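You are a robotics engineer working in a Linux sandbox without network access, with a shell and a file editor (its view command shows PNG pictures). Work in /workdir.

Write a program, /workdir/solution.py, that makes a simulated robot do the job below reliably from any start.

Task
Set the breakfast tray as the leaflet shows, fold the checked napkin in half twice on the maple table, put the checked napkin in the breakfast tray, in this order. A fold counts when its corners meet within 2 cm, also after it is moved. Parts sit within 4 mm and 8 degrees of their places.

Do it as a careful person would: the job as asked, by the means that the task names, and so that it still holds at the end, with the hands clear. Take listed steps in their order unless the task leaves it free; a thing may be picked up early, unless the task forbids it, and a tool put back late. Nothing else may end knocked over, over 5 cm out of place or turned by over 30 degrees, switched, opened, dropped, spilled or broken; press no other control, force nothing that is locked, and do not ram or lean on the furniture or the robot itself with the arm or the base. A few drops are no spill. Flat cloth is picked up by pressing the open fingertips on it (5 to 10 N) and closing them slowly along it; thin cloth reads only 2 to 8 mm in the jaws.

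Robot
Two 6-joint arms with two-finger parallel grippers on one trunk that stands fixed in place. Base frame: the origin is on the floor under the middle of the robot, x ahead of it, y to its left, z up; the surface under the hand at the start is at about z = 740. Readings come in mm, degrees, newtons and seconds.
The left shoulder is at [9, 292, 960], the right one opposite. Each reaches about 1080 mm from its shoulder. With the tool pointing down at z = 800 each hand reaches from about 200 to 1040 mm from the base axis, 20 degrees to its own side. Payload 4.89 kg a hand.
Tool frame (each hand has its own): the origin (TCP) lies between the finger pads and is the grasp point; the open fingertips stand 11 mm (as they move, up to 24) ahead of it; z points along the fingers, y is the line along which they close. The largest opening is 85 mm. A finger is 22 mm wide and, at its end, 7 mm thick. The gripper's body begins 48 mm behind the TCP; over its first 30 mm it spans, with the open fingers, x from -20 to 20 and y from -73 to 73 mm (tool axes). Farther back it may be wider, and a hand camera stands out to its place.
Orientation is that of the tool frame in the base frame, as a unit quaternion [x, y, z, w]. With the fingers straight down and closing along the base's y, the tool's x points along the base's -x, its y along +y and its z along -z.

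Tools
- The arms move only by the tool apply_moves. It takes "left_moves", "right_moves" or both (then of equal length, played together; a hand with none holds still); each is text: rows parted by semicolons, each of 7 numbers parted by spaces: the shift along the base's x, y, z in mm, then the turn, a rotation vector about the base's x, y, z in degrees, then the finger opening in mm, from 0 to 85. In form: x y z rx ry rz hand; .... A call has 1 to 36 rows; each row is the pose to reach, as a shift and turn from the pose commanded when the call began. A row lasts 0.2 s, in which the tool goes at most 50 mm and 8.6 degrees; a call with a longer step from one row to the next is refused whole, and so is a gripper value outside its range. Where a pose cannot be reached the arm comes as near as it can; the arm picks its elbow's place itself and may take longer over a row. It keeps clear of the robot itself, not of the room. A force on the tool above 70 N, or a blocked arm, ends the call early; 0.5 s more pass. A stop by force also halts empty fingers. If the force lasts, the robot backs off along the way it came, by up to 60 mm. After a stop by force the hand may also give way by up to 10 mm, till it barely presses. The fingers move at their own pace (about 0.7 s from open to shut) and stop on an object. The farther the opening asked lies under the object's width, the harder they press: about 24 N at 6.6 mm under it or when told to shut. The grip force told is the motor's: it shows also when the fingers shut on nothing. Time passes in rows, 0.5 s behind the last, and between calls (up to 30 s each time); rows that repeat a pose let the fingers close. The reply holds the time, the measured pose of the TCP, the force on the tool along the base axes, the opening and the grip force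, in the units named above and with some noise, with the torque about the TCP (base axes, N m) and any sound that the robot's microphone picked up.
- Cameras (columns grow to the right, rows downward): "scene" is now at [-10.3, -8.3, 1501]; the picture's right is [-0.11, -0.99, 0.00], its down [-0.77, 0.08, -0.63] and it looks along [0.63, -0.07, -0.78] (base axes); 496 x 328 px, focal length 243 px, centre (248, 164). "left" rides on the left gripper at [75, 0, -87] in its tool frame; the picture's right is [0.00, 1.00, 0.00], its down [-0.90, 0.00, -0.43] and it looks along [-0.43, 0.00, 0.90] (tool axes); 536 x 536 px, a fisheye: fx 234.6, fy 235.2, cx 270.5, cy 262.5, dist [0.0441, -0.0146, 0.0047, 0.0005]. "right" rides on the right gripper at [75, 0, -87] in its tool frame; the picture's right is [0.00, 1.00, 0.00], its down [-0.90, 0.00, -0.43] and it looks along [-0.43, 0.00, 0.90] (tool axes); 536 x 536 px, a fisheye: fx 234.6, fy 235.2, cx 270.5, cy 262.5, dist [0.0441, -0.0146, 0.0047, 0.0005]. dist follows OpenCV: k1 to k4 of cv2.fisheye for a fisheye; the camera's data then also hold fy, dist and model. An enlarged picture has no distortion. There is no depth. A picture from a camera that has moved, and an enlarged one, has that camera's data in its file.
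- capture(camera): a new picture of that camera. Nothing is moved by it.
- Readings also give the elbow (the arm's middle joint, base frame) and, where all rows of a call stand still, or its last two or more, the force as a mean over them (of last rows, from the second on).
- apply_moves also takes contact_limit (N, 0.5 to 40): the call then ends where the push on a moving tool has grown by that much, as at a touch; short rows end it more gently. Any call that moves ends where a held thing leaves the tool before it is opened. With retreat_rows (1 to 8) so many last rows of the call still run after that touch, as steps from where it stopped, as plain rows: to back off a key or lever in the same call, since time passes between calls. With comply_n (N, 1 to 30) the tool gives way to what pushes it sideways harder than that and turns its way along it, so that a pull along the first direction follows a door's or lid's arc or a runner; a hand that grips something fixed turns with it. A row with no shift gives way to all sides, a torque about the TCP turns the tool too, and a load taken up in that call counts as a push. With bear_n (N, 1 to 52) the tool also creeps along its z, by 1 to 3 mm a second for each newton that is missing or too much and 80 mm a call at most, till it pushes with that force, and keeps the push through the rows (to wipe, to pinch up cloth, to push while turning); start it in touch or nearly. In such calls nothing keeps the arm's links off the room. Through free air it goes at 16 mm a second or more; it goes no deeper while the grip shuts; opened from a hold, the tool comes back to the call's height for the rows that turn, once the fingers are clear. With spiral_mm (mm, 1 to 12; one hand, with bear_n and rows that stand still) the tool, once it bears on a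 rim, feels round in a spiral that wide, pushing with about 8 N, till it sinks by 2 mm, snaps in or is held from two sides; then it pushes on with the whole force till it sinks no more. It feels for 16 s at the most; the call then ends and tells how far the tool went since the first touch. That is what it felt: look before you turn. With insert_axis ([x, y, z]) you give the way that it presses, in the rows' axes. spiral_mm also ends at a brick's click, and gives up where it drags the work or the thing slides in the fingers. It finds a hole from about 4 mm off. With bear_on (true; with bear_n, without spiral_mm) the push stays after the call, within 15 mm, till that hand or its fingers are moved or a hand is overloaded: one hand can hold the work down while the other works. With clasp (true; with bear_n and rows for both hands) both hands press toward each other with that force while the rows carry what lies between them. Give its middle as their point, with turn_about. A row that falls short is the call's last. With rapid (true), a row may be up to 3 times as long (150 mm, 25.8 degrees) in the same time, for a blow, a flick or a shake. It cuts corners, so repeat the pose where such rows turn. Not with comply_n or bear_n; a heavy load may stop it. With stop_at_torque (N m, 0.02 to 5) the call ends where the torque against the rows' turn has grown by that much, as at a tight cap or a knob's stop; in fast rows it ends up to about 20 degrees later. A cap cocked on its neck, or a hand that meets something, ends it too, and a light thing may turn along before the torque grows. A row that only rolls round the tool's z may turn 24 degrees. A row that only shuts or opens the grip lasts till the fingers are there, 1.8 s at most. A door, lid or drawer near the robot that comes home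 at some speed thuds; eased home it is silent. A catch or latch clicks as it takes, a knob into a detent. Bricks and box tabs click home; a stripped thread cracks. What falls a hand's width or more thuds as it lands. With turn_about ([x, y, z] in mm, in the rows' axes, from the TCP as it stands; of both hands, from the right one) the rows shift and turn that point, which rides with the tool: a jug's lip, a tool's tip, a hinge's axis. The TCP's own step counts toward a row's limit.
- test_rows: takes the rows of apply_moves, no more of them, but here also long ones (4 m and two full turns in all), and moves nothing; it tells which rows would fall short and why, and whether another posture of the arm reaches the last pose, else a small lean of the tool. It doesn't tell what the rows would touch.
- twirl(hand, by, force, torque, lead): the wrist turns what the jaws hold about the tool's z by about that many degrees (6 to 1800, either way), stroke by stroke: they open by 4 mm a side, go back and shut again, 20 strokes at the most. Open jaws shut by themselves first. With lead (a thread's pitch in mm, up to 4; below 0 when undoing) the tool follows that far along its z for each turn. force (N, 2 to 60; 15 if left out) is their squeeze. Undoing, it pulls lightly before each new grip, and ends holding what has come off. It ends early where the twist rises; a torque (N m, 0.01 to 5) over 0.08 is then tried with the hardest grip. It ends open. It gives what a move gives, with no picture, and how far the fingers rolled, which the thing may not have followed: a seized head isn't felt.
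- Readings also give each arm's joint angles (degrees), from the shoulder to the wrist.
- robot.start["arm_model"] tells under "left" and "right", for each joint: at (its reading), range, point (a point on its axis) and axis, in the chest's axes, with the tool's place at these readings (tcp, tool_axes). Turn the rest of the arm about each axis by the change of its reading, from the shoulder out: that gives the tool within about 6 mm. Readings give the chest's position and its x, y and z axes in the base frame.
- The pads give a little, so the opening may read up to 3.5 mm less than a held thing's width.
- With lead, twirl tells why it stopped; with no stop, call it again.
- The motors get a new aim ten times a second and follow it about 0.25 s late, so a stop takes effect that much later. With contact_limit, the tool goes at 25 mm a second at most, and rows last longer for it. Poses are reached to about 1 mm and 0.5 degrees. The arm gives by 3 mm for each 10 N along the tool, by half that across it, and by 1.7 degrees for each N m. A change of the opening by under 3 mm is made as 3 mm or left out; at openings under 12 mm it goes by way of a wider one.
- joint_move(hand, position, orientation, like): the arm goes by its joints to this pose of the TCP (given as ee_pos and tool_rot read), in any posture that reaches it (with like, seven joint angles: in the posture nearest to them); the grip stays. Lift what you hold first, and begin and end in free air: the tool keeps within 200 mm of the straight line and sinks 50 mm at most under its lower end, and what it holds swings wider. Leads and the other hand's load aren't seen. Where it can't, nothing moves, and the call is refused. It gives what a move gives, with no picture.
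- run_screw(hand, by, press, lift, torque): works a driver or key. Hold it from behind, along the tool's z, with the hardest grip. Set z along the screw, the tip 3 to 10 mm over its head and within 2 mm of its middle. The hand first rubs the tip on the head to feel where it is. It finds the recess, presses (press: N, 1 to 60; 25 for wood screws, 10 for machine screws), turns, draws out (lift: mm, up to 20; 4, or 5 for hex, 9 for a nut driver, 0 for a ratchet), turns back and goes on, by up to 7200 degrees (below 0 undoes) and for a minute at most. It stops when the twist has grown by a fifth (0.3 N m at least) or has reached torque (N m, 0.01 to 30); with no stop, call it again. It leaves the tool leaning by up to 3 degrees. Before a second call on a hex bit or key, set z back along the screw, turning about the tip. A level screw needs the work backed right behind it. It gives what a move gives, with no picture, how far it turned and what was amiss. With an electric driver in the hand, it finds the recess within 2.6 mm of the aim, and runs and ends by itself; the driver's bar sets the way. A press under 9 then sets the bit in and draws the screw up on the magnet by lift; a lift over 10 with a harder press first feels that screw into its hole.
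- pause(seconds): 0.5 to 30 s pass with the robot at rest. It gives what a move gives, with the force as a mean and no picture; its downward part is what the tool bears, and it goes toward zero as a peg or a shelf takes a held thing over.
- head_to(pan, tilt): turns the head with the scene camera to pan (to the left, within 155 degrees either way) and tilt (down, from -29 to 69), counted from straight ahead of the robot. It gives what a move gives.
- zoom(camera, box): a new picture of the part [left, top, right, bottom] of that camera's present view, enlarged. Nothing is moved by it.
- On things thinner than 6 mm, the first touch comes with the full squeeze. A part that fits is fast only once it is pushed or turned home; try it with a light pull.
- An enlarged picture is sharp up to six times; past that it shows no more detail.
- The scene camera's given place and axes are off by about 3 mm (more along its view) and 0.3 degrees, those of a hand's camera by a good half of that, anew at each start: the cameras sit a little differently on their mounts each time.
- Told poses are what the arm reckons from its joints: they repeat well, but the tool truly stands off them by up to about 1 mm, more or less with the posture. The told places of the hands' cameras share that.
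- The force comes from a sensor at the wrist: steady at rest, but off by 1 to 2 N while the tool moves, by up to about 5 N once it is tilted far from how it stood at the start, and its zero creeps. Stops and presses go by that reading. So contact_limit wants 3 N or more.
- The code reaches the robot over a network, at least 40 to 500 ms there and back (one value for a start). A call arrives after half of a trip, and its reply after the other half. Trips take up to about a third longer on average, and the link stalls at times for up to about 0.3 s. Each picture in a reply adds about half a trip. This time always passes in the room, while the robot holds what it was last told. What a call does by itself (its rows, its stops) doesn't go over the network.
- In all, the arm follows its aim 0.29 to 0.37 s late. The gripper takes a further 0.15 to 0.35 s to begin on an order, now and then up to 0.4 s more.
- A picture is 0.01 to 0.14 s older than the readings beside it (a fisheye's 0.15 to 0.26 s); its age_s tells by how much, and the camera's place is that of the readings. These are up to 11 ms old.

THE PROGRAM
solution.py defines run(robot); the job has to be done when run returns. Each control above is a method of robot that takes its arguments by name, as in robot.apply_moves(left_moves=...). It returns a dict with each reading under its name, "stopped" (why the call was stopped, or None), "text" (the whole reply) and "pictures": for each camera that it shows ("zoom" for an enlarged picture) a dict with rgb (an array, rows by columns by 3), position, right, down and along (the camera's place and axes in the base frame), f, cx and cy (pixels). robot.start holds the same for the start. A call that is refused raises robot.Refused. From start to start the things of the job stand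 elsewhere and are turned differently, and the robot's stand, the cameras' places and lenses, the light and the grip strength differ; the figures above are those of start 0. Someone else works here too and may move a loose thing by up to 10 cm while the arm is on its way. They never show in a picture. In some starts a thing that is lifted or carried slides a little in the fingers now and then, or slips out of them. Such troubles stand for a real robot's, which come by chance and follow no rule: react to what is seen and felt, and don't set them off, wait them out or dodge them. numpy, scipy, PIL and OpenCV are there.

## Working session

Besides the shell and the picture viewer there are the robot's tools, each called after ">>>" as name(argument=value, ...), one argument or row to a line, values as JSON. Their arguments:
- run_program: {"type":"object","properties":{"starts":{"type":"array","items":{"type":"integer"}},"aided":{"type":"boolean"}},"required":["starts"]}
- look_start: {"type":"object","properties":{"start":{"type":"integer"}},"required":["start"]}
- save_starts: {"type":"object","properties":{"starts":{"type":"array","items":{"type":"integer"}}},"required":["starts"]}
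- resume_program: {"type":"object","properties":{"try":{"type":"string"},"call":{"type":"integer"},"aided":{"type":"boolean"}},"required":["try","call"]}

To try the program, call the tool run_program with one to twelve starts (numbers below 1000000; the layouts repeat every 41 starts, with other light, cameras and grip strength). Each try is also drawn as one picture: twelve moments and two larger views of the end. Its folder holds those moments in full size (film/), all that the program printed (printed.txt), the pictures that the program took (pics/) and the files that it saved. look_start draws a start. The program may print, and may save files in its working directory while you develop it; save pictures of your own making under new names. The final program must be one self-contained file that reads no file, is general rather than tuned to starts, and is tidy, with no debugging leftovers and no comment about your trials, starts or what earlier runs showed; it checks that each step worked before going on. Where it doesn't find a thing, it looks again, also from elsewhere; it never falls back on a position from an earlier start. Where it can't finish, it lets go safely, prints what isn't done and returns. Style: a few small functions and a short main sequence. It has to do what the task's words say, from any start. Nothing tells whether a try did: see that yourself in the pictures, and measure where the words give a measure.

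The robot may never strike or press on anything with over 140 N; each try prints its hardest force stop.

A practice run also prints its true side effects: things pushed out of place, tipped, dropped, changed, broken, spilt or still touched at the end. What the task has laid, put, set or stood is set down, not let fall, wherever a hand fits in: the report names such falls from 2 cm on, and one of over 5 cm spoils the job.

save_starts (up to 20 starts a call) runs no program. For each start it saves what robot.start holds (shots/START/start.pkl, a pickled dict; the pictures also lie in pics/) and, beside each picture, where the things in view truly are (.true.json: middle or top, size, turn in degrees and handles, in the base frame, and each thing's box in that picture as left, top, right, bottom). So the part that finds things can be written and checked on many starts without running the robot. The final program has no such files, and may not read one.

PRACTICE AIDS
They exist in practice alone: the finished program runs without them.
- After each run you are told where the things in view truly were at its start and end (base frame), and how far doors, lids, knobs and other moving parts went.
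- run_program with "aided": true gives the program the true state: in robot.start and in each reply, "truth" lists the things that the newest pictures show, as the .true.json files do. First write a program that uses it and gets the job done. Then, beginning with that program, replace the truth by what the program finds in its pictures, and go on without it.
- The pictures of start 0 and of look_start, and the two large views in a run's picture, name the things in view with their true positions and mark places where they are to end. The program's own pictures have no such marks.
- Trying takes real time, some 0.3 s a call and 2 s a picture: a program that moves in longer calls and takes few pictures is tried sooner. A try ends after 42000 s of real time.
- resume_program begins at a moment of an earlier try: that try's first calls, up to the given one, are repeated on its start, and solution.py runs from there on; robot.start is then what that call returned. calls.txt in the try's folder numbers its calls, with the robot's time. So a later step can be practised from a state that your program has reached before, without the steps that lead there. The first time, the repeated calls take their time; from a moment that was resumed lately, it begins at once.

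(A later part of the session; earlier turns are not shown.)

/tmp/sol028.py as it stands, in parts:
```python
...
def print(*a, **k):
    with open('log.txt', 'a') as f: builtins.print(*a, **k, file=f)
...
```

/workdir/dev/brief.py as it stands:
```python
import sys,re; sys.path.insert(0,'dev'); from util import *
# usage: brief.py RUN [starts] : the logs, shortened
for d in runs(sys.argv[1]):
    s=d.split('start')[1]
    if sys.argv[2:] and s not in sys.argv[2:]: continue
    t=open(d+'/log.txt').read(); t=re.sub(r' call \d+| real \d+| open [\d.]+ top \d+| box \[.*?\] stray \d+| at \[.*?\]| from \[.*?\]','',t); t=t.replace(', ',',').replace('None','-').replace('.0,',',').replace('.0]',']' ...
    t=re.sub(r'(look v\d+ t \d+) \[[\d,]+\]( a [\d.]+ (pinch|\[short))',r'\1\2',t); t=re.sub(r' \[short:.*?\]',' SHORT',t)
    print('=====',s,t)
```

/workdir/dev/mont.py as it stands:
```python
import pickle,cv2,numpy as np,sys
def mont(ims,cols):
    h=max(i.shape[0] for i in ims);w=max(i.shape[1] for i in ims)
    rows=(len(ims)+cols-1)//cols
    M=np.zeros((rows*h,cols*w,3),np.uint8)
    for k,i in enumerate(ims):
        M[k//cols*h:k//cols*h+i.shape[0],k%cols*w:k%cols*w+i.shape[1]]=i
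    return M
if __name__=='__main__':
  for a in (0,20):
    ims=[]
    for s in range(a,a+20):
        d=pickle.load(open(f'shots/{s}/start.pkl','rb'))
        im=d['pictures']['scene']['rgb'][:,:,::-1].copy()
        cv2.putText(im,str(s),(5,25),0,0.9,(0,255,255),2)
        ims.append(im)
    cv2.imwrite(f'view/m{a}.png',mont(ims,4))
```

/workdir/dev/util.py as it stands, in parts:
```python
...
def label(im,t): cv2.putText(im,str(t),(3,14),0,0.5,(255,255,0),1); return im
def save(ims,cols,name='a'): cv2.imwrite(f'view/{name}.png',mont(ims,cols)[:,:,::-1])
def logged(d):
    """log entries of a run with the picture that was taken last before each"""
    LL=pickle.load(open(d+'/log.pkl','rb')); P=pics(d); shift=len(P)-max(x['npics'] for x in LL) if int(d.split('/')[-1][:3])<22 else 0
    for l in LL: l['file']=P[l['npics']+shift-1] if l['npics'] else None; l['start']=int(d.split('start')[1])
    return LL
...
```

```bash
cd /workdir && python dev/brief.py 028 3 9 11 12 18 | awk '/=====/{print $1,$2; p=0} /^TRAY/{p=1} p'
```

```text
===== 3
TRAY t 592.6
look v3 t 596 [160,172,84,188,145,254] a 0.34 [[82,-48,1],[-60,-122,1],[-28,47,1],[5,124,1]] pinch [0,1.9] un [0] pinch [0] un [0]
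look v4 t 636 [162,164,85,189,146,248] a 0.35 [[84,-50,1],[-64,-116,1],[-28,44,1],[6,122,1]] pinch [0,9.6] un [0] pinch [0] un [0]
look v5 t 678 [155,163,82,175,129,245] a 0.33 [[74,-45,1],[-64,-115,1],[-21,42,0],[11,118,1]] pinch [1.9,4.4] un [1.9,2.2] hold 126 p111 flaws [-,3] turn -171/9 LAY
look v6 t 713 [131,197,119,64,152,92] a 0.30 [[19,64,1],[84,-50,1],[-110,-16,6],[8,2,1]] pinch [4.1] un [1.5] trail right
look v7 t 744 [113,255,203,165,360,86] a 0.48
look v8 t 749 a 0.48 pinch [4.1,2.2] un [1.9,1.9] hold 132 p161 flaws [4,-] turn 130/-50 LAY
look v9 t 784 [223,205,181,166,328,193] a 0.60 [[-74,-149,1],[-91,73,3],[107,124,20],[59,-49,1]] pinch [1.9,4.1] un [1.9,2.2] hold 131 p177 flaws [2,-] turn 16/16 LAY
look v10 t 818 a 0.54 pinch [1.9,1.5] hold 211 p239 flaws [20,4] turn -14/-14 >209 w [1.9,1.5] un [1.9,1.5]
look v11 t 854 [142,204,89,288,286,248] a 0.61 [[-46,-160,2],[74,-82,1],[30,116,18],[-58,128,4]] pinch [1.9,5.2] hold 257 p395 flaws [2,2] turn 3/3 >263 w [1.9,1.9]
half v13 t 878 [192,270,176,296,334,341] w [1.9,1.9] seen - true [[164,-150,100],[0,-140,1],[4,130,15],[162,146,92]]
half v15 t 887 [189,271,176,295,331,342] w [1.9,1.9] seen - true [[164,-149,99],[2,-142,1],[6,129,15],[162,146,92]] un [1.9,1.9]
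look v16 t 899 [108,272,90,293,299,299] a 0.64 [[57,-145,3],[-51,-137,1],[-47,135,15],[41,148,4]] pinch [6.7,1.9] hold 253 p381 flaws [11,3] turn -0/-0 >259 w [1.9,1.9]
half v18 t 922 [165,286,167,292,331,335] w [1.9,1.9] seen [[26,148],[28,-142]] true [[26,-145,1],[160,-145,95],[158,141,103],[26,147,2]]
 held t 927 w [1.9,1.9] [12,287,23,294,294,288] [[-12,-281,1],[-2,-274,2],[-12,13,9],[-34,12,4]] tip z 11 lean [-0.  0.] un [1.9,1.9]
check v19 t 936 [12,281,10,293,292,283] a 0.48 [[12,-148,1],[6,-138,1],[-6,143,10],[-12,144,3]]
check v20 t 954 [12,282,10,293,292,283] a 0.48 [[1,-149,1],[-5,-139,1],[5,143,10],[-2,144,3]]
check v21 t 968 [14,281,8,294,293,283] a 0.47 [[-34,-146,-13],[-38,-132,-11],[38,138,9],[34,140,3]] tip [296. 119.] edge 0 [[6,-2,-13],[1,11,-11],[78,281,9],[73,284,3]] SHORT
 scooped t 983 w [1.9,85.1] [14,277,9,288,286,278] [[-8,-18,18],[-15,-6,15],[64,259,10],[59,262,3]] tip z 5 lean [-0. 50.] pinch [3.7]
half v23 t 1006 [15,230,5,238,236,232] w [1.9,1.5] seen [[-9,49],[5,-91]] true [[179,67,151],[180,76,139],[-2,48,1],[-6,50,3]]
 held t 1011 w [1.9,1.5] [14,22,4,27,26,23] [[-17,3,27],[-10,13,20],[-18,6,1],[-22,7,1]] tip z 11 lean [25. 45.] un [1.5]
 slip t 1017 w [1.9,42.2] [14,22,4,27,26,23] [[-17,3,27],[-10,13,20],[-18,6,1],[-22,7,1]] tip z 11 lean [25. 45.]
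 slipped [18,9,4,7,10,11] [[-27,3,1],[-14,15,4],[-18,7,1],[-22,8,1]] out [-1.  -0.1]
check v24 t 1027 [18,9,4,7,10,11] a 0.25 [[-7,-5,1],[6,7,4],[2,-1,1],[-2,0,1]] TRAY AGAIN
check v25 t 1054 [16,15,9,6,13,11] a 0.25 [[-6,-6,-10],[0,6,-1],[6,0,-13],[-2,0,-9]] tip [ 294. -115.] edge -0 [[0,-10,-10],[6,2,-1],[12,-5,-13],[4,-5,-9]] SHORT
 scooped t 1068 w [85.1,3.7] [14,13,4,7,10,12] [[-15,10,20],[-8,22,24],[-7,13,15],[-10,13,17]] tip z 5 lean [  0. -51.]
 slip t 1084 w [85.1,3.3] [15,12,4,7,10,10] [[-12,10,32],[-1,19,36],[-3,12,27],[-6,13,30]] tip z 14 lean [  0. -40.]
 slipped [14,9,3,5,8,10] [[-17,21,7],[-6,28,11],[-9,21,6],[-12,22,6]] out [-0.45  0.89]
check v26 t 1093 [14,9,3,5,8,10] a 0.26 [[-6,-2,7],[5,5,11],[2,-2,6],[-1,-1,6]] TRAY AGAIN STOWED off [-10.   6.]
DONE t 1106.1

===== 9
TRAY t 465.0
look v3 t 469 a 0.42 pinch [2,2] un [2,2] hold 125 p177 flaws [-,3] turn 31/31 LAY
look v4 t 506 [283,172,157,152,190,318] a 0.62 [[-49,-118,5],[-90,162,1],[40,50,1],[98,-92,36]] pinch [2.3,2] hold 244 p385 flaws [2,1] turn 9/9 >263 w [2.3,2]
half v6 t 532 [295,189,282,198,355,339] w [2.3,2] seen - true [[164,-147,91],[164,148,91],[-2,154,1],[-10,-128,1]]
half v8 t 542 [295,189,282,195,355,338] w [2.3,2] seen [[-2,152],[-5,-132]] true [[164,-147,92],[164,148,91],[-2,153,1],[-8,-129,1]]
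 held t 546 w [2.3,2] [294,23,289,13,292,292] [[-18,-278,4],[-11,16,1],[-34,14,1],[-30,-275,1]] tip z 11 lean [-0.  0.] un [2.3,2]
check v9 t 556 [291,2,290,5,291,290] a 0.50 [[0,-146,5],[0,145,1],[-2,145,1],[3,-145,1]]
check v10 t 575 [293,1,292,5,292,293] a 0.51 [[0,-146,5],[-1,147,1],[-2,146,1],[3,-146,1]]
check v11 t 589 [293,1,291,9,292,292] a 0.51 [[-36,-142,-4],[34,142,1],[34,141,1],[-32,-142,-11]] tip [298. 117.] edge 1 [[-1,2,-4],[70,286,1],[69,285,1],[4,2,-11]] SHORT
 scooped t 606 w [1.7,85.3] [288,2,283,11,289,282] [[-8,-18,18],[61,261,2],[62,262,1],[0,-14,11]] tip z 2 lean [-0. 50.] pinch [4.3]
half v13 t 629 [243,8,239,9,243,238] w [1.7,2] seen [[-10,78],[-17,-66]] true [[178,75,152],[-12,79,1],[-16,73,5],[178,70,144]]
 held t 634 w [1.7,2] [29,9,22,10,26,25] [[-17,5,29],[-15,12,1],[-20,5,3],[-11,0,22]] tip z 12 lean [25. 45.] un [2]
 slip t 641 w [1.7,42.3] [29,9,22,10,25,25] [[-18,5,29],[-16,12,1],[-21,5,4],[-12,0,23]] tip z 12 lean [25. 45.]
 slipped [13,7,7,4,8,13] [[-27,7,6],[-16,12,1],[-20,6,2],[-26,4,4]] out [-1.    0.06]
check v14 t 652 [13,7,7,4,8,13] a 0.25 [[-5,0,6],[6,5,1],[2,-1,2],[-4,-3,4]] TRAY AGAIN
check v15 t 677 [13,8,8,3,7,15] a 0.25 [[-4,-2,-2],[5,7,-6],[3,0,-3],[-3,-5,-3]] tip [ 294. -116.] edge 1 [[-4,-5,-2],[5,4,-6],[3,-3,-3],[-3,-8,-3]] SHORT
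 scooped t 690 w [84.7,3.2] [14,7,7,6,9,14] [[-18,14,24],[-6,19,19],[-11,14,19],[-17,10,20]] tip z 6 lean [  0. -51.]
 slip t 704 w [84.7,2.9] [11,6,5,6,7,12] [[-14,-10,37],[-17,-1,31],[-13,-6,31],[-11,-11,32]] tip z 15 lean [ -0. -40.]
 slipped [10,5,7,4,6,12] [[-23,-17,11],[-28,-10,6],[-23,-12,7],[-19,-17,9]] out [-0.89 -0.45]
check v16 t 715 [10,5,7,4,6,12] a 0.27 [[0,-3,11],[-5,4,6],[0,2,7],[4,-3,9]] TRAY AGAIN STOWED off [-10. -15.]
DONE t 729.0

===== 11
TRAY t 549.8
look v3 t 552 a 0.39 pinch [2,2] un [2,2] hold 108 p159 flaws [-,2] turn -7/-7 LAY
look v4 t 584 a 0.48 pinch [6.4,8.4] hold 196 p275 flaws [3,2] turn 18/18 >221 w [5.9,2] un [5.9,2]
look v5 t 618 [71,242,100,283,281,268] a 0.56 [[-45,-142,1],[23,-120,2],[60,120,1],[-37,142,5]] pinch [2,2] hold 255 p387 flaws [8,3] turn -1/-1 >261 w [2,2]
half v7 t 639 [185,285,175,293,341,341] w [2,2] seen [[-2,141],[6,-140]] true [[164,-150,91],[2,-143,1],[8,142,12],[164,143,92]]
 held t 642 w [2,2] [16,288,12,293,291,291] [[0,-280,1],[-16,-278,1],[-20,10,10],[-11,13,2]] tip z 10 lean [-0. -0.] un [2,2]
check v8 t 651 [2,289,2,292,291,290] a 0.49 [[6,-146,1],[6,-144,1],[-6,145,2],[-6,146,3]]
check v9 t 667 [2,291,2,291,292,290] a 0.49 [[1,-146,2],[2,-145,1],[-1,146,3],[-2,145,4]]
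check v10 t 680 [1,292,4,289,292,289] a 0.49 [[-32,-142,-6],[-32,-142,-7],[34,142,3],[30,140,4]]
check v11 t 691 [1,290,2,289,291,289] a 0.49 [[-34,-141,-10],[-33,-141,-10],[35,141,3],[33,140,4]] tip [351. 118.] edge 2 [[0,2,-10],[1,2,-10],[69,284,3],[67,283,4]]
 scooped t 705 w [2,84] [7,285,3,286,288,283] [[-9,-17,15],[-4,-15,11],[63,262,3],[61,260,4]] tip z 2 lean [-0. 55.] pinch [4.4]
half v13 t 726 [4,244,6,242,245,241] w [2,2] seen [[-24,87],[-25,-57]] true [[177,77,150],[177,74,147],[-21,83,5],[-16,87,4]]
 held t 730 w [2,2] [6,21,7,26,25,22] [[-16,5,27],[-13,2,23],[-19,0,3],[-14,5,1]] tip z 11 lean [25. 45.] un [2]
 slip t 737 w [2,42] [6,21,6,25,24,22] [[-15,5,27],[-12,1,23],[-18,3,3],[-13,7,2]] tip z 11 lean [25. 45.]
 slipped [2,3,7,8,5,6] [[-20,7,4],[-19,6,3],[-19,3,2],[-13,7,1]] out [-1.    0.01]
check v14 t 746 [2,3,7,8,5,6] a 0.25 [[-2,1,4],[-1,0,3],[-1,-3,2],[5,1,1]] TRAY AGAIN
check v15 t 764 [2,4,7,7,5,6] a 0.26 [[-2,1,2],[-1,0,1],[0,-3,-1],[4,3,-1]]
check v16 t 775 [2,5,6,7,7,7] a 0.26 [[-2,2,0],[-2,0,-1],[1,-3,-4],[4,2,-4]] tip [ 346. -119.] edge 1 [[-2,0,0],[-2,-2,-1],[1,-5,-4],[4,0,-4]]
 scooped t 785 w [85.1,3.5] [4,6,6,11,10,9] [[-14,22,24],[-14,19,21],[-12,15,17],[-7,19,16]] tip z 5 lean [  1. -56.] SHORT SHORT SHORT SHORT
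 slip t 800 w [85.1,2.9] [4,4,8,11,8,8] [[-1,-1,45],[0,-1,41],[0,1,37],[4,-6,37]] tip z 15 lean [-0.  0.]
 slipped [3,4,8,5,7,6] [[29,19,12],[26,20,11],[24,22,8],[31,18,8]] out [0.87 0.5 ]
check v17 t 808 [3,4,8,5,7,6] a 0.26 [[2,-1,12],[-2,0,11],[-4,2,8],[4,-2,8]] TRAY AGAIN STOWED off [-15. -14.]
DONE t 815.0

===== 12
TRAY t 572.4
look v4 t 575 [170,78,197,159,124,273] a 0.45
look v5 t 578 a 0.44 pinch [6.8,1.9] un [2.7,1.9] hold 126 p181 flaws [-,2] turn 43/43 LAY
look v6 t 610 [277,74,274,164,270,320] a 0.63 [[-53,-138,1],[-65,140,1],[7,126,13],[111,-128,3]] pinch [1.9,1.9] hold 246 p387 flaws [5,1] turn 2/2 >263 w [1.9,1.9]
half v8 t 632 [293,195,294,188,354,347] w [1.9,1.9] seen [[-0,150],[1,-145]] true [[164,-148,92],[166,145,90],[-7,148,1],[0,-146,1]]
 held t 635 w [1.9,1.9] [292,26,293,17,293,293] [[-10,-280,2],[-12,12,2],[-38,12,1],[-27,-281,1]] tip z 10 lean [-0. -0.] un [1.9,1.9]
check v9 t 643 [291,8,293,2,292,292] a 0.50 [[2,-146,1],[1,146,2],[-7,146,1],[4,-146,1]]
check v10 t 659 [292,8,295,3,293,294] a 0.51 [[0,-146,1],[3,146,2],[-5,147,1],[2,-148,1]]
check v11 t 670 [292,9,295,4,293,294] a 0.51 [[-36,-141,-4],[38,141,2],[30,144,1],[-34,-144,-5]] tip [300. 117.] edge 1 [[0,3,-4],[74,285,2],[66,288,1],[2,0,-5]] SHORT
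 scooped t 684 w [1.9,85.3] [285,8,289,5,289,285] [[-6,-16,16],[64,260,2],[58,265,1],[-2,-17,14]] tip z 2 lean [-0. 50.] pinch [4.3]
half v13 t 705 [242,5,246,3,246,242] w [1.9,1.9] seen [[-12,58],[-8,-87]] true [[177,75,149],[-13,54,1],[-18,56,1],[177,72,150]]
 held t 709 w [1.9,1.9] [25,6,25,3,25,24] [[-15,3,26],[-17,3,1],[-22,6,2],[-15,0,25]] tip z 11 lean [25. 45.] un [1.9]
 slip t 716 w [1.9,42.1] [25,6,25,3,25,24] [[-15,3,26],[-17,4,1],[-22,7,2],[-15,0,25]] tip z 10 lean [25. 45.]
 slipped [6,6,2,3,2,8] [[-21,8,4],[-17,4,1],[-22,7,2],[-24,8,3]] out [-1.   -0.03]
check v14 t 724 [6,6,2,3,2,8] a 0.25 [[0,1,4],[4,-3,1],[-1,0,2],[-3,1,3]] TRAY AGAIN
check v15 t 742 [8,6,4,3,4,10] a 0.26 [[-1,2,1],[5,-2,-4],[-1,0,-3],[-4,0,0]] tip [ 298. -118.] edge 0 [[-1,-2,1],[5,-5,-4],[-1,-4,-3],[-4,-3,0]] SHORT
 scooped t 753 w [85.3,2.7] [12,5,6,4,9,10] [[-6,20,20],[-1,14,11],[-5,14,14],[-8,17,18]] tip z 2 lean [  0. -50.]
 slip t 766 w [85.3,2.7] [11,4,7,5,8,10] [[-17,6,35],[-11,5,26],[-12,3,29],[-16,1,34]] tip z 15 lean [ -0. -40.]
 slipped [8,2,4,6,9,5] [[-28,4,11],[-22,2,6],[-22,0,6],[-25,-1,9]] out [-0.99 -0.16]
check v16 t 775 [8,2,4,6,9,5] a 0.26 [[-4,3,11],[2,1,6],[2,-1,6],[-1,-2,9]] TRAY AGAIN STOWED off [-9. 14.]
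DONE t 782.9

===== 18
TRAY t 436.4
look v3 t 438 a 0.42 pinch [3.2] un [2] trail right
look v4 t 463 a 0.43 pinch [2.3] un [2.3] trail right
look v5 t 489 a 0.43 pinch [3.2] un [2.9] trail right
look v6 t 514 a 0.37 pinch [2.3,2.9] un [2.3,2.9] hold 131 p172 flaws [4,-] turn 0/0 LAY
look v7 t 543 a 0.50 pinch [4.4,2] hold 220 p243 flaws [14,4] turn -36/-36 >257 w [2,2] un [2,2]
look v8 t 576 [263,105,292,105,323,267] a 0.58 [[33,-152,3],[62,110,4],[-27,166,2],[-68,-124,1]] pinch [2,2] hold 262 p391 flaws [3,3] turn -8/-8 >263 w [2,2]
half v9 t 595 [268,166,297,194,351,315] w [2,2] seen - true [[-8,-135,5],[34,129,9],[170,151,102],[164,-146,91]]
half v10 t 602 [269,164,295,194,349,315] w [2,2] seen - true [[-8,-134,5],[36,131,10],[170,150,102],[166,-145,91]] un [2,2]
look v11 t 611 [269,98,296,122,318,285] a 0.62 [[-77,-136,4],[-32,130,10],[63,150,2],[45,-144,4]] pinch [2.3,2] hold 250 p261 flaws [26,2] turn -5/-5 >248 w [2.3,2] un [2.3,2]
look v12 t 640 [265,109,294,103,326,269] a 0.63 [[38,-151,4],[59,113,13],[-36,166,1],[-62,-127,1]] pinch [3.6,2.3] hold 263 p393 flaws [3,1] turn -5/-5 >263 w [2,2.3]
half v13 t 660 [271,158,295,199,348,317] w [2,2.3] seen - true [[-12,-133,5],[36,133,14],[170,149,96],[166,-146,90]]
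half v14 t 667 [271,159,296,199,349,318] w [2,2.3] seen - true [[-14,-132,5],[36,134,14],[172,150,96],[166,-146,90]] un [2,2.3]
look v15 t 676 [273,97,295,112,319,284] a 0.65 [[-80,-134,3],[-23,133,14],[73,146,4],[31,-146,2]] pinch [2,2] un [2,2] hold 133 p188 flaws [-,3] turn -7/-7 LAY
look v16 t 706 [194,122,203,235,260,262] a 0.56 [[-96,115,1],[92,64,3],[98,-58,4],[-94,-120,1]] pinch [2,2] hold 223 p394 flaws [2,1] turn 3/3 >227 w [2,2] un [2,2]
look v17 t 736 [113,285,102,282,314,291] a 0.67 [[61,144,22],[-50,138,1],[-56,-146,3],[46,-136,2]] pinch [2,2] hold 256 p379 flaws [16,2] turn 0/0 >255 w [2,2] un [2,2]
look v18 t 764 [113,272,94,288,298,299] a 0.64 [[-58,143,5],[55,137,2],[48,-135,2],[-45,-145,1]] pinch [2,2] hold 259 p391 flaws [4,2] turn 3/3 >263 w [2,2]
half v20 t 783 [197,288,196,295,354,349] w [2,2] seen [[-22,135],[-15,-145]] true [[160,149,93],[-14,139,1],[-10,-149,4],[166,-146,91]]
 held t 787 w [2,2] [12,288,16,294,291,292] [[-14,16,5],[-25,13,1],[-20,-275,5],[-5,-278,1]] tip z 10 lean [ 0. -0.] un [2,2]
check v21 t 794 [6,293,3,291,290,294] a 0.49 [[-4,144,2],[2,148,1],[2,-146,1],[0,-146,2]]
check v22 t 809 [7,295,3,291,292,294] a 0.50 [[-2,145,2],[4,148,1],[1,-147,1],[-2,-146,2]]
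check v23 t 819 [7,293,3,289,289,293] a 0.50 [[28,140,2],[34,144,1],[-30,-142,-11],[-33,-142,-10]] tip [298. 116.] edge -1 [[60,289,2],[66,292,1],[2,6,-11],[-1,7,-10]] SHORT
 scooped t 830 w [2,85.2] [8,286,6,282,281,287] [[49,265,2],[56,268,1],[-8,-10,13],[-13,-10,17]] tip z 3 lean [-0. 50.] pinch [0] un [0] pinch [3.2]
half v25 t 860 [19,232,4,233,231,234] w [2,2.3] seen - true [[2,30,1],[-6,19,14],[178,75,143],[178,79,145]]
half v26 t 868 [15,229,4,236,234,231] w [2,2.3] seen - true [[0,20,1],[-3,17,15],[178,75,142],[179,78,144]]
half v28 t 876 [13,228,4,237,234,231] w [2,2.3] seen [[-8,18],[21,-120]] true [[1,16,1],[0,15,14],[178,75,143],[179,78,145]]
 held t 880 w [2,2.3] [8,15,5,25,22,19] [[-9,5,1],[-11,2,8],[-12,5,23],[-14,9,25]] tip z 12 lean [25. 45.] un [2.3]
 slip t 886 w [2,42] [8,15,5,25,22,19] [[-9,5,1],[-11,2,8],[-12,5,23],[-14,9,25]] tip z 12 lean [25. 45.]
 slipped [5,8,4,14,13,10] [[-9,6,1],[-13,5,4],[-21,7,6],[-21,11,7]] out [-0.98 -0.2 ]
check v29 t 894 [5,8,4,14,13,10] a 0.25 [[7,-1,1],[3,-2,4],[-5,0,6],[-5,4,7]] TRAY AGAIN
check v30 t 912 [8,7,4,16,14,10] a 0.25 [[8,0,-6],[2,-3,-1],[-5,-1,0],[-6,3,0]] tip [ 296. -117.] edge -0 [[9,-4,-6],[3,-7,-1],[-4,-5,0],[-5,-1,0]] SHORT
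 scooped t 920 w [85.2,2.9] [7,10,5,21,17,15] [[-3,13,11],[-9,12,14],[-17,14,20],[-19,17,24]] tip z 3 lean [  0. -50.]
 slip t 933 w [85.2,2.9] [6,11,5,20,16,15] [[-10,5,25],[-12,0,28],[-18,-4,36],[-21,-3,40]] tip z 14 lean [ -0. -40.]
 slipped [5,10,4,14,13,11] [[-20,2,6],[-21,-2,9],[-30,-4,12],[-32,-1,12]] out [-1.   -0.01]
check v31 t 941 [5,10,4,14,13,11] a 0.27 [[6,3,6],[5,-1,9],[-4,-3,12],[-6,0,12]] TRAY AGAIN STOWED off [-12.   9.]
DONE t 947.4
```

```bash
cd /workdir && python dev/brief.py 028 4 6 | awk '/=====/{print $1,$2; p=0} /^TRAY/{p=1} p' | cut -c1-250; cat dev/views.py dev/close.py
```

```text
===== 4
TRAY t 520.2
look v3 t 522 a 0.49 pinch [5.6,8] un [2.4,2.8] hold 124 p42 flaws [20,-] turn -52/-52 LAY
look v4 t 558 a 0.41 pinch [6.4,5.6] un [2,2.8] hold 142 p174 flaws [0,-] turn 88/88 LAY
look v5 t 593 a 0.39 pinch [7.2,6.4] [STOP: stopped in row 4 (left hand): the held thing left the tool; the comman]
look v6 t 616 a 0.25 pinch [1.6] un [1.6] trail right
look v7 t 644 a 0.30 pinch [6.4] pinch [8] un [2] trail right
look v8 t 687 [194,37,200,61,165,222] a 0.36 [[6,85,1],[12,-109,1],[32,-78,1],[-52,103,6]] pinch [6.4] pinch [5.6] un [2] trail right
look v9 t 729 a 0.37 pinch [6.8,1.6] un [2,1.6] hold 131 p83 flaws [-,3] turn -152/28 LAY
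look v10 t 761 [116,59,255,136,122,237] a 0.40 [[-30,6,1],[73,-48,1],[39,-92,22],[-81,132,1]] pinch [2,2.4] un [2,2.4] hold 135 p129 flaws [-,30] turn 31/31 LAY
look v11 t 796 [194,214,194,209,330,235] a 0.61 [[110,-122,2],[-82,-86,1],[-108,126,15],[80,84,16]] pinch [2,5.6] hold 179 p202 flaws [20,20] turn 10/10 >184 w [2,2.8] un [2,2.4]
look v12 t 830 [120,211,45,269,271,229] a 0.53 [[-45,-148,3],[60,-89,1],[15,116,18],[-30,120,23]] pinch [6.8,7.6] [STOP: stopped in row 4 (left hand): the held thing left the tool; the comman]
look v13 t 850 [89,209,36,261,263,218] a 0.48 [[-27,-144,10],[43,-90,2],[10,116,13],[-26,117,10]] pinch [6.8,6.8] [STOP: stopped in row 4 (left hand): the held thing left the tool; the comman]
look v14 t 872 [106,222,48,270,281,228] a 0.50 [[-40,-150,1],[50,-94,1],[18,125,15],[-29,120,10]] pinch [2,2] hold 237 p364 flaws [18,13] turn -2/-2 >248 w [2,2] un [2,2]
look v15 t 906 [65,223,109,277,288,221] a 0.56 [[36,-150,3],[6,-92,1],[-74,116,12],[34,127,8]] pinch [7.2,6.8] un [3.2,2] hold 138 p156 flaws [1,-] turn -79/-79 LAY
look v16 t 942 a 0.55 pinch [6,6.8] hold 193 p179 flaws [20,20] turn 180/-0 >210 w [2.4,2] un [2.4,2]
look v17 t 976 [142,239,169,283,349,243] a 0.55 [[-45,175,8],[64,84,4],[70,-154,22],[-90,-104,1]] pinch [2,2] hold 258 p386 flaws [3,9] turn -9/-9 >261 w [2,2]
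half v19 t 998 [181,258,168,292,352,295] w [2,2] seen - true [[164,146,94],[18,94,1],[22,-164,5],[172,-145,79]]
half v21 t 1007 [182,261,169,291,352,299] w [2,2] seen - true [[164,145,94],[14,97,1],[22,-164,5],[172,-145,79]] un [2,2]
look v22 t 1018 [95,257,103,286,312,263] a 0.59 [[40,157,2],[-45,115,1],[-49,-142,1],[53,-129,2]] pinch [2,2] hold 230 p253 flaws [20,6] turn -3/-3 >237 w [2,2] un [2,2]
look v23 t 1052 [72,259,93,292,327,235] a 0.57 [[-14,169,6],[19,105,1],[41,-153,1],[-46,-121,1]] pinch [7.6,6.8] hold 262 p386 flaws [5,5] turn -6/-6 >263 w [2.4,2.4]
half v24 t 1075 [186,268,162,278,354,290] w [2.4,2.4] seen - true [[170,149,101],[18,110,1],[26,-158,1],[162,-128,84]]
half v25 t 1083 [190,271,162,278,356,293] w [2.4,2.4] seen - true [[170,150,100],[12,111,1],[26,-160,1],[162,-127,85]] un [2.4,2.4]
look v26 t 1094 [94,273,90,267,315,253] a 0.62 [[39,152,2],[-49,118,1],[-35,-154,1],[46,-116,1]]
END Enough()
 t 1098.7

===== 6
TRAY t 850.5
look v3 t 853 a 0.33 pinch [3.3,1.9] un [1.9,1.9] hold 135 p175 flaws [-,2] turn -15/-15 LAY
look v4 t 885 a 0.66 pinch [1.9,1.9] hold 229 p267 flaws [20,2] turn 9/9 >252 w [1.9,1.9] un [1.9,1.9]
look v5 t 919 [156,255,138,288,303,313] a 0.63 [[-82,-138,1],[74,-132,1],[72,122,1],[-64,148,1]] pinch [1.9,1.9] hold 255 p387 flaws [3,2] turn -4/-4 >263 w [1.9,1.9]
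half v7 t 940 [196,261,192,293,354,320] w [1.9,1.9] seen - true [[168,-147,90],[-14,-112,23],[-10,149,8],[164,146,91]]
half v9 t 948 [199,255,190,294,354,316] w [1.9,1.9] seen - true [[166,-148,90],[-8,-105,6],[-6,150,7],[164,146,91]] un [1.9,1.9]
look v10 t 960 [148,268,111,288,332,277] a 0.67 [[91,-148,1],[-55,-126,14],[-73,140,8],[38,134,2]] pinch [8.5,4.4] hold 260 p345 flaws [6,6] turn -179/1 >262 w [7,1.9] un [7,1.9]
look v11 t 991 [107,254,30,292,302,255] a 0.44 [[27,-162,3],[-61,-106,27],[2,139,1],[31,130,1]] pinch [1.5,1.9] un [1.5,1.9] hold 142 p135 flaws [-,18] turn -5/-5 LAY
look v12 t 1023 a 0.69 pinch [2.2,5.2] hold 182 p262 flaws [1,4] turn 81/81 >263 w [2.2,1.9] un [2.2,1.9]
look v13 t 1061 [99,254,121,279,298,277] a 0.61 [[45,146,18],[-49,120,1],[-58,-134,1],[63,-132,1]] pinch [1.5,1.9] hold 234 p347 flaws [13,19] turn -2/-2 >248 w [1.5,1.9] un [1.5,1.9]
look v14 t 1094 [111,239,111,274,284,274] a 0.55 [[-49,142,1],[59,115,5],[51,-124,2],[-60,-132,1]] pinch [1.9,1.9] hold 243 p245 flaws [5,20] turn -1/-1 >253 w [1.9,1.9] un [1.9,1.9]
look v15 t 1125 [132,262,139,282,311,296] a 0.58 [[65,146,5],[-66,126,1],[-69,-136,1],[70,-136,2]] pinch [3,1.9] hold 246 p375 flaws [11,10] turn 0/0 >255 w [1.9,1.9]
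half v17 t 1146 [178,280,183,280,341,325] w [1.9,1.9] seen [[1,149],[-6,-137]] true [[4,149,8],[158,133,95],[156,-147,84],[-6,-131,1]]
 held t 1150 w [1.9,1.9] [17,279,6,281,287,274] [[-27,15,8],[-13,7,2],[-29,-272,1],[-31,-266,1]] tip z 10 lean [0. 0.] un [1.9,1.9]
check v18 t 1159 [11,265,14,277,276,267] a 0.42 [[7,140,4],[4,130,2],[-12,-134,1],[2,-136,1]] pinch [10.4,2.2] un [10,2.2] hold 136 p171 flaws [6,-] turn 0/0 LAY
look v19 t 1191 [71,171,24,105,115,167] a 0.32 [[-40,18,7],[-98,-24,1],[72,-8,1],[65,14,1]] pinch [10,2.2] un [9.6,2.2] hold 139 p134 flaws [-,8] turn -99/-99 LAY
look v20 t 1222 [63,176,40,115,122,175] a 0.35 [[-40,21,1],[-102,12,1],[68,-37,9],[74,3,8]] SHORT pinch [3.3,3.7] un [3,2.2] hold 141 p159 flaws [-,5] turn -96/84 LAY
look v21 t 1256 [75,178,58,170,122,228] a 0.38 [[-49,37,13],[-116,6,1],[56,-17,42],[109,-25,21]] pinch [3.7] un [2.2] trail right
look v22 t 1283 [55,213,13,181,174,219] a 0.35 [[-11,80,13],[-60,102,1],[37,-87,13],[33,-95,22]] pinch [3.3] un [3.3] trail right
look v23 t 1310 [68,216,40,173,157,237] a 0.35 [[-26,62,6],[-84,98,1],[36,-82,8],[74,-78,21]] pinch [2.2] un [2.2] trail right
look v24 t 1336 [97,181,174,249,92,345] a 0.52
look v25 t 1340 a 0.52 pinch [7.8,8.1] un [1.9,2.2] hold 132 p133 flaws [9,-] turn -34/-34 LAY
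look v26 t 1373 [240,227,168,139,253,284] a 0.59 [[-81,99,11],[-94,-140,1],[118,-58,10],[58,99,19]] pinch [1.9,1.9] hold 206 p257 flaws [4,20] turn -3/-3 >212 w [1.9,1.5] un [1.9,1.5]
look v27 t 1405 [270,118,265,84,281,290] a 0.60 [[36,134,14],[64,-134,2],[-54,-132,3],[-48,133,17]] pinch [1.9,1.9] hold 238 p371 flaws [8,15] turn 1/1 >254 w [1.9,1.9]
half v29 t 1428 [274,209,289,195,358,335] w [1.9,1.9] seen - true [[-14,152,5],[-26,-122,1],[160,-147,94],[158,142,95]]
half v31 t 1436 [279,208,290,197,359,339] w [1.9,1.9] seen [[-15,152],[-26,-127]] true [[-16,151,5],[-24,-128,1],[162,-148,94],[158,142,96]]
 held t 1440 w [1.9,1.9] [285,9,287,21,291,282] [[-33,19,1],[-35,-266,1],[-29,-272,2],[-13,15,6]] tip z 10 lean [-0. -0.] un [1.9,1.9]
check v32 t 1448 [286,9,286,10,289,283] a 0.46 [[0,144,1],[1,-142,1],[-8,-144,1],[8,142,6]]
END Enough()
 t 1453.0

import sys; sys.path.insert(0,'dev')
from util import *
# usage: views.py RUNNO size cols tags(comma) [starts...]  : the top views of those stages, a row a start ('+' before the tags: no row breaks)
no,S,cols,tags=sys.argv[1],int(sys.argv[2]),int(sys.argv[3]),sys.argv[4]; only=sys.argv[5:]; ims=[]
for d in runs(no):
    s=d.split('start')[1]
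    if only and s not in only or not os.path.exists(d+'/log.pkl'): continue
    row=[label(cv2.resize(cv2.imread(f"{d}/v{l['view']:02d}.png")[:,:,::-1],(S,S),interpolation=cv2.INTER_AREA),f"     {s} {l['tag']}") for l in pickle.load(open(d+'/log.pkl','rb')) if l['tag'] in tags.strip('+').split(',') and 'view' in l]
    ims+=row+[np.zeros((S,S,3),np.uint8)]*(-len(row)%cols if tags[0]!='+' else 0)
save(ims,cols)
import sys; sys.path.insert(0,'dev'); sys.path.insert(0,'.')
from util import *; import solution as S
# usage: close.py RUN size cols tagregex start:t0-t1 ... : the close-ups with the true corners
no,Z,cols,rx=sys.argv[1],int(sys.argv[2]),int(sys.argv[3]),sys.argv[4]; ims=[]
for a in sys.argv[5:]:
    s,_,r=a.partition(':'); t0,t1=map(int,(r or '0-9999').split('-'))
    for l in logged(f'runs/{no}_start{s}'):
        if not re.fullmatch(rx,l['tag']) or not t0<=l['t']<=t1: continue
        p=load(l['file']); im=p['rgb'].copy(); C=np.array(l['N']['own_corners']); uv=S.project(p,C)
        k=Z/max(im.shape[:2]); im=cv2.resize(im,None,fx=k,fy=k,interpolation=cv2.INTER_AREA); im=np.clip(im*(200/np.percentile(im,97)),0,255).astype(np.uint8)
        for j,q in enumerate(uv*k):
            if np.abs(q).max()<2*Z: cv2.circle(im,tuple(int(v) for v in q),3,[(255,0,0),(0,200,0),(0,0,255),(255,0,255)][j],-1)
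        o=np.zeros((Z,Z,3),np.uint8); o[:im.shape[0],:im.shape[1]]=im; ims.append(label(o,f"{s} {l['tag']} t{l['t']:.0f}"))
save(ims,cols)
```

```bash
cd /workdir && python - <<'E'
import sys; sys.path.insert(0,'dev')
from util import *
ims=[]
for s,vs in ((4,(14,17,22,23,26)),(6,(5,10,13,15,18)),(18,(8,11,12,15,17))):
    for v in vs:
        im=cv2.imread(f'runs/028_start{s}/v{v:02d}.png')[:,:,::-1]; h=im.shape[0]; m=int(h*0.1); im=im[m:h-m,m:h-m]
        ims.append(label(cv2.resize(im,(380,380),interpolation=cv2.INTER_AREA),f'{s} v{v}'))
save(ims,5)
E
```

```text
(no output)
```

View /workdir/view/a.png

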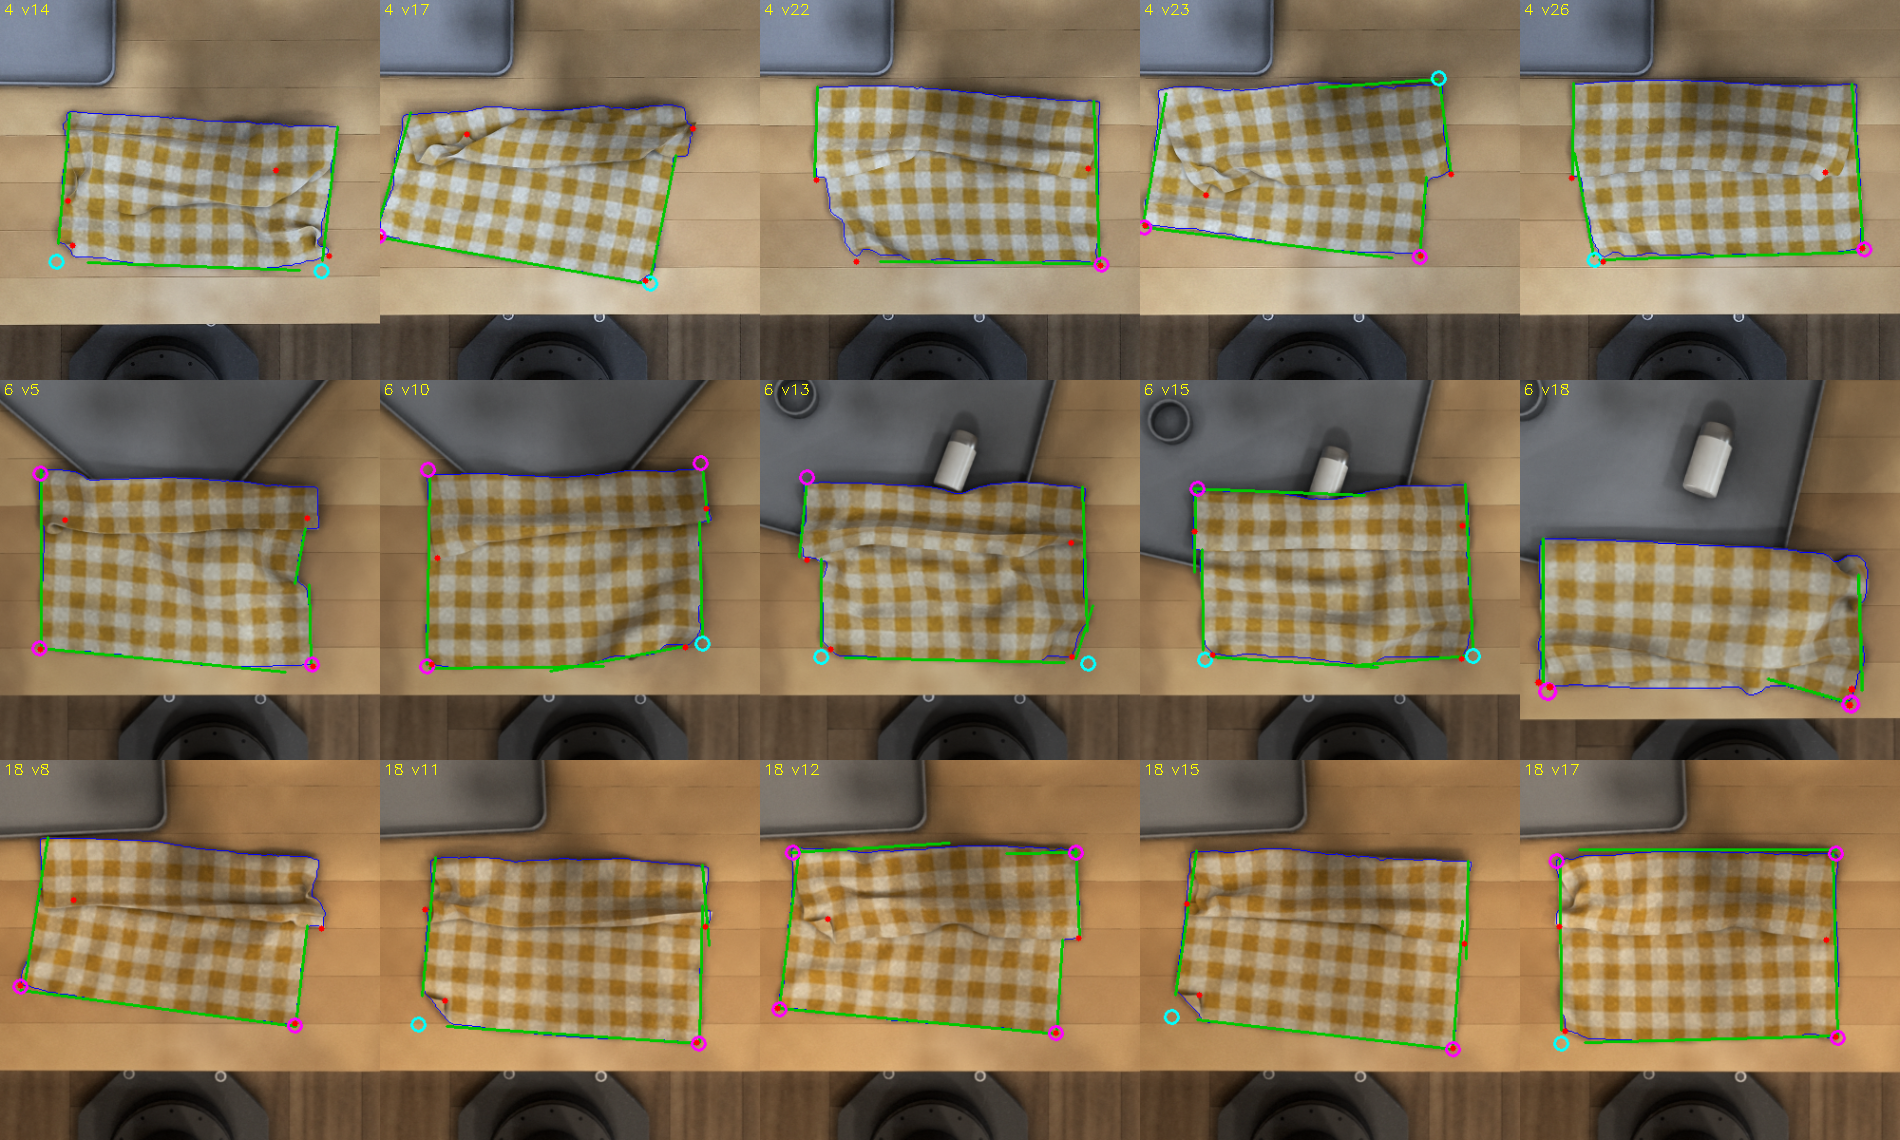

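```bash
cd /workdir && python - <<'E'
import sys; sys.path.insert(0,'dev')
from util import *
for s in (6,):
    L=logged(f'runs/028_start{s}'); last=None
    for l in L:
        for t in l.get('truth') or []:
            if t['name']=='grey side tray' and (last is None or np.abs(np.array(t['centre'])-last).max()>1): print(l['t'],t['centre'],t['yaw']); last=np.array(t['centre'])
print(os.listdir('runs/028_start6'))
E
cat runs/028_start6/printed.txt | tail -30 | cut -c1-400; python dev/brief.py 028 6 | awk '/^TRAY/{exit} 1' | cut -c1-220
```

```text
64.9 [754.0, 235.0, 749.0] -91.0
385.0 [633.0, -67.0, 750.0] -95.0
425.1 [675.0, 90.0, 750.0] -42.0
462.4 [675.0, 97.0, 750.0] -41.0
488.5 [678.0, 98.0, 750.0] -41.0
777.6 [682.0, 99.0, 750.0] -41.0
['v01.png', 'v19.png', 'log.txt', 'film', 'v25.png', 'v28.png', 'v12.png', 'v29.png', 'calls.txt', 'v18.png', 'solution.py', 'v31.png', 'v23.png', 'v27.png', 'v00.png', 'v06.png', 'v22.png', 'v14.png', 'v08.png', 'v32.png', 'v13.png', 'v21.png', 'v20.png', 'v30.png', 'v04.png', 'v03.png', 'v02.png', 'v10.png', 'v11.png', 'printed.txt', 'v09.png', 'v26.png', 'v05.png', 'pics', 'log.pkl', 'v17.png', 'v07.png', 'v16.png', 'v15.png', 'film.png', 'v24.png']
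===== 6 
check v1 t 10 [122,28,187,150,138,173] a 0.24 pinch [7] pinch [8.9] un [1.9] trail right
look v2 t 51 [149,184,269,100,330,112] a 0.34 [[68,120,2],[18,-19,21],[-62,-183,1],[-25,83,1]]
calib [2.4,-0.4] [-3.9,4.5] [-0.9,1.5]
egg cu t60 c41 found [-2,1.4] tilt 2 see [-0.7,0.5] w 47.7  TOPPLE yaw 58
egg cu t86 c54 found [-0.9,-0.2] fallen - - (0,-91.0) tilt 14 see [-0.7,0.2] w 46.6  w 46.6 seat [0.2,0.2] False high [0.2,0.4,1.2]  sits [1.8,1.6]
egg cu t120 c82 found [9.2,9.8] fallen [-1.1,0.4] [-0.5,-0.87,0] (83,-37.0) tilt 0 see [-1.1,0.4] w 45.9  moved True t 147
egg cu t154 c106 found [-18.8,0.8] fallen [-2.8,0.4] [-0.98,0.17,0] (83,-96.0) tilt 55 see [-10.7,1.8] w 47.7  moved True t 186
egg cu t194 c130 found [20.6,-0.8] fallen - - (0,117.0) tilt 0 see [-0.2,0.5] w 48.5  w 48.5 seat [-1,-0.8] False high [0,0.4,0.2]  sits [0.3,1.6]
egg    t225 c147 found [-6.5,-1.7] tilt 20 see [-0.8,0.6] w 41.4  w 41.4 seat [1,0.4] [1.8,1.6] high [0.3,0.3,6.1]  rel [1,1,6]
    egg [-3,-0.7,0.4] [-5.3,4.3] 6.8 true 7 turn w 42.2
    egg [-3.3,-0.3,0.4] [-1.8,2.5] 3.1 true 3 sits [3.1,0.9]
egg    t288 c185 found [-6.1,-2] tilt 31 see [0.1,1.7] w 41.4  w 39.6 seat [-0.8,-0.1] [0.3,1.6] high [0.6,0.4,7.4]  rel [-5,-3,8]
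    egg [-4.1,-2.2,-0.6] [-16.1,-19.6] 25.4 true 27 turn w 42.2
    egg [-4.3,-3.2,0.4] [-4.4,-7.4] 8.6 true 9 turn w 41.1
    egg [-4,-3.4,0.2] [-0.4,-4.2] 4.2 true 4 sits [3.9,4]
salt s t379 c249 found [0.8,-5.6] fallen [1.3,0.4] [-0.17,0.98,0] (89,14.0) tilt 0 see [1.3,0.4] w 31.8  moved True t 411
salt s t418 c273 found [16.8,0.4] fallen [13.6,1] [1,0,0] (90,90.0) tilt 0 see [13.6,1] w 29.6  moved True t 449
salt s t456 c297 found [4.6,0.2] fallen [-11,1.6] [-1,0,0] (90,-87.0) tilt 55 see [-19,1.6] w 51.1 MISS moved False t 474
salt s t482 c318 found ? fallen - - -
salt s t500 c334 found ? fallen - - -
salt s t517 c350 found ? fallen - - -
salt s t534 c366 found ? fallen ? [-0,-1,0] - tilt 0 see ? w 24.4 MISS tilt 0 see ? w 51.1 MISS moved False t 563
salt s t568 c394 found ? fallen - - -
salt s t585 c410 found ? fallen - - -
salt s t603 c426 found ? fallen ? [0.98,0.17,0] - tilt 0 see ? w 24.4 MISS tilt 0 see ? w 51.4 MISS moved False t 632
salt s t637 c454 found ? fallen - - -
salt s t653 c470 found ? fallen - - -
salt s t669 c486 found ? fallen - - -
salt s t686 c502 found ? fallen - - -
salt s t704 c518 found ? fallen ? [1,0,0] - tilt 0 see ? w 24.4 MISS tilt 0 see ? w 49.6 MISS moved False t 735
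salt s t743 c546 found ? fallen ? [-1,0,0] - tilt 55 see [-18,3.6] w 52.5 MISS moved False t 763
salt s t771 c567 found ? fallen ? [-0.17,-0.98,0] - tilt 0 see ? w 24.1 MISS tilt 0 see ? w 78.4 MISS moved False t 807
salt s t814 c594 found ? fallen ? [-1,0,0] - tilt 0 see ? w 21.1 MISS tilt 0 see ? w 51.4 MISS moved False t 846
END Trouble('the salt shaker does not come to its place')
```

```bash
cd /workdir && python - <<'E'
import sys; sys.path.insert(0,'dev')
from util import *
ims=[]
for v in (0,1,2,3,4,5,10,11,12,13):
    im=cv2.imread(f'runs/028_start6/v{v:02d}.png')[:,:,::-1]
    ims.append(label(cv2.resize(im,(300,300),interpolation=cv2.INTER_AREA),f'6 v{v}'))
save(ims,5)
E
```

```text
(no output)
```

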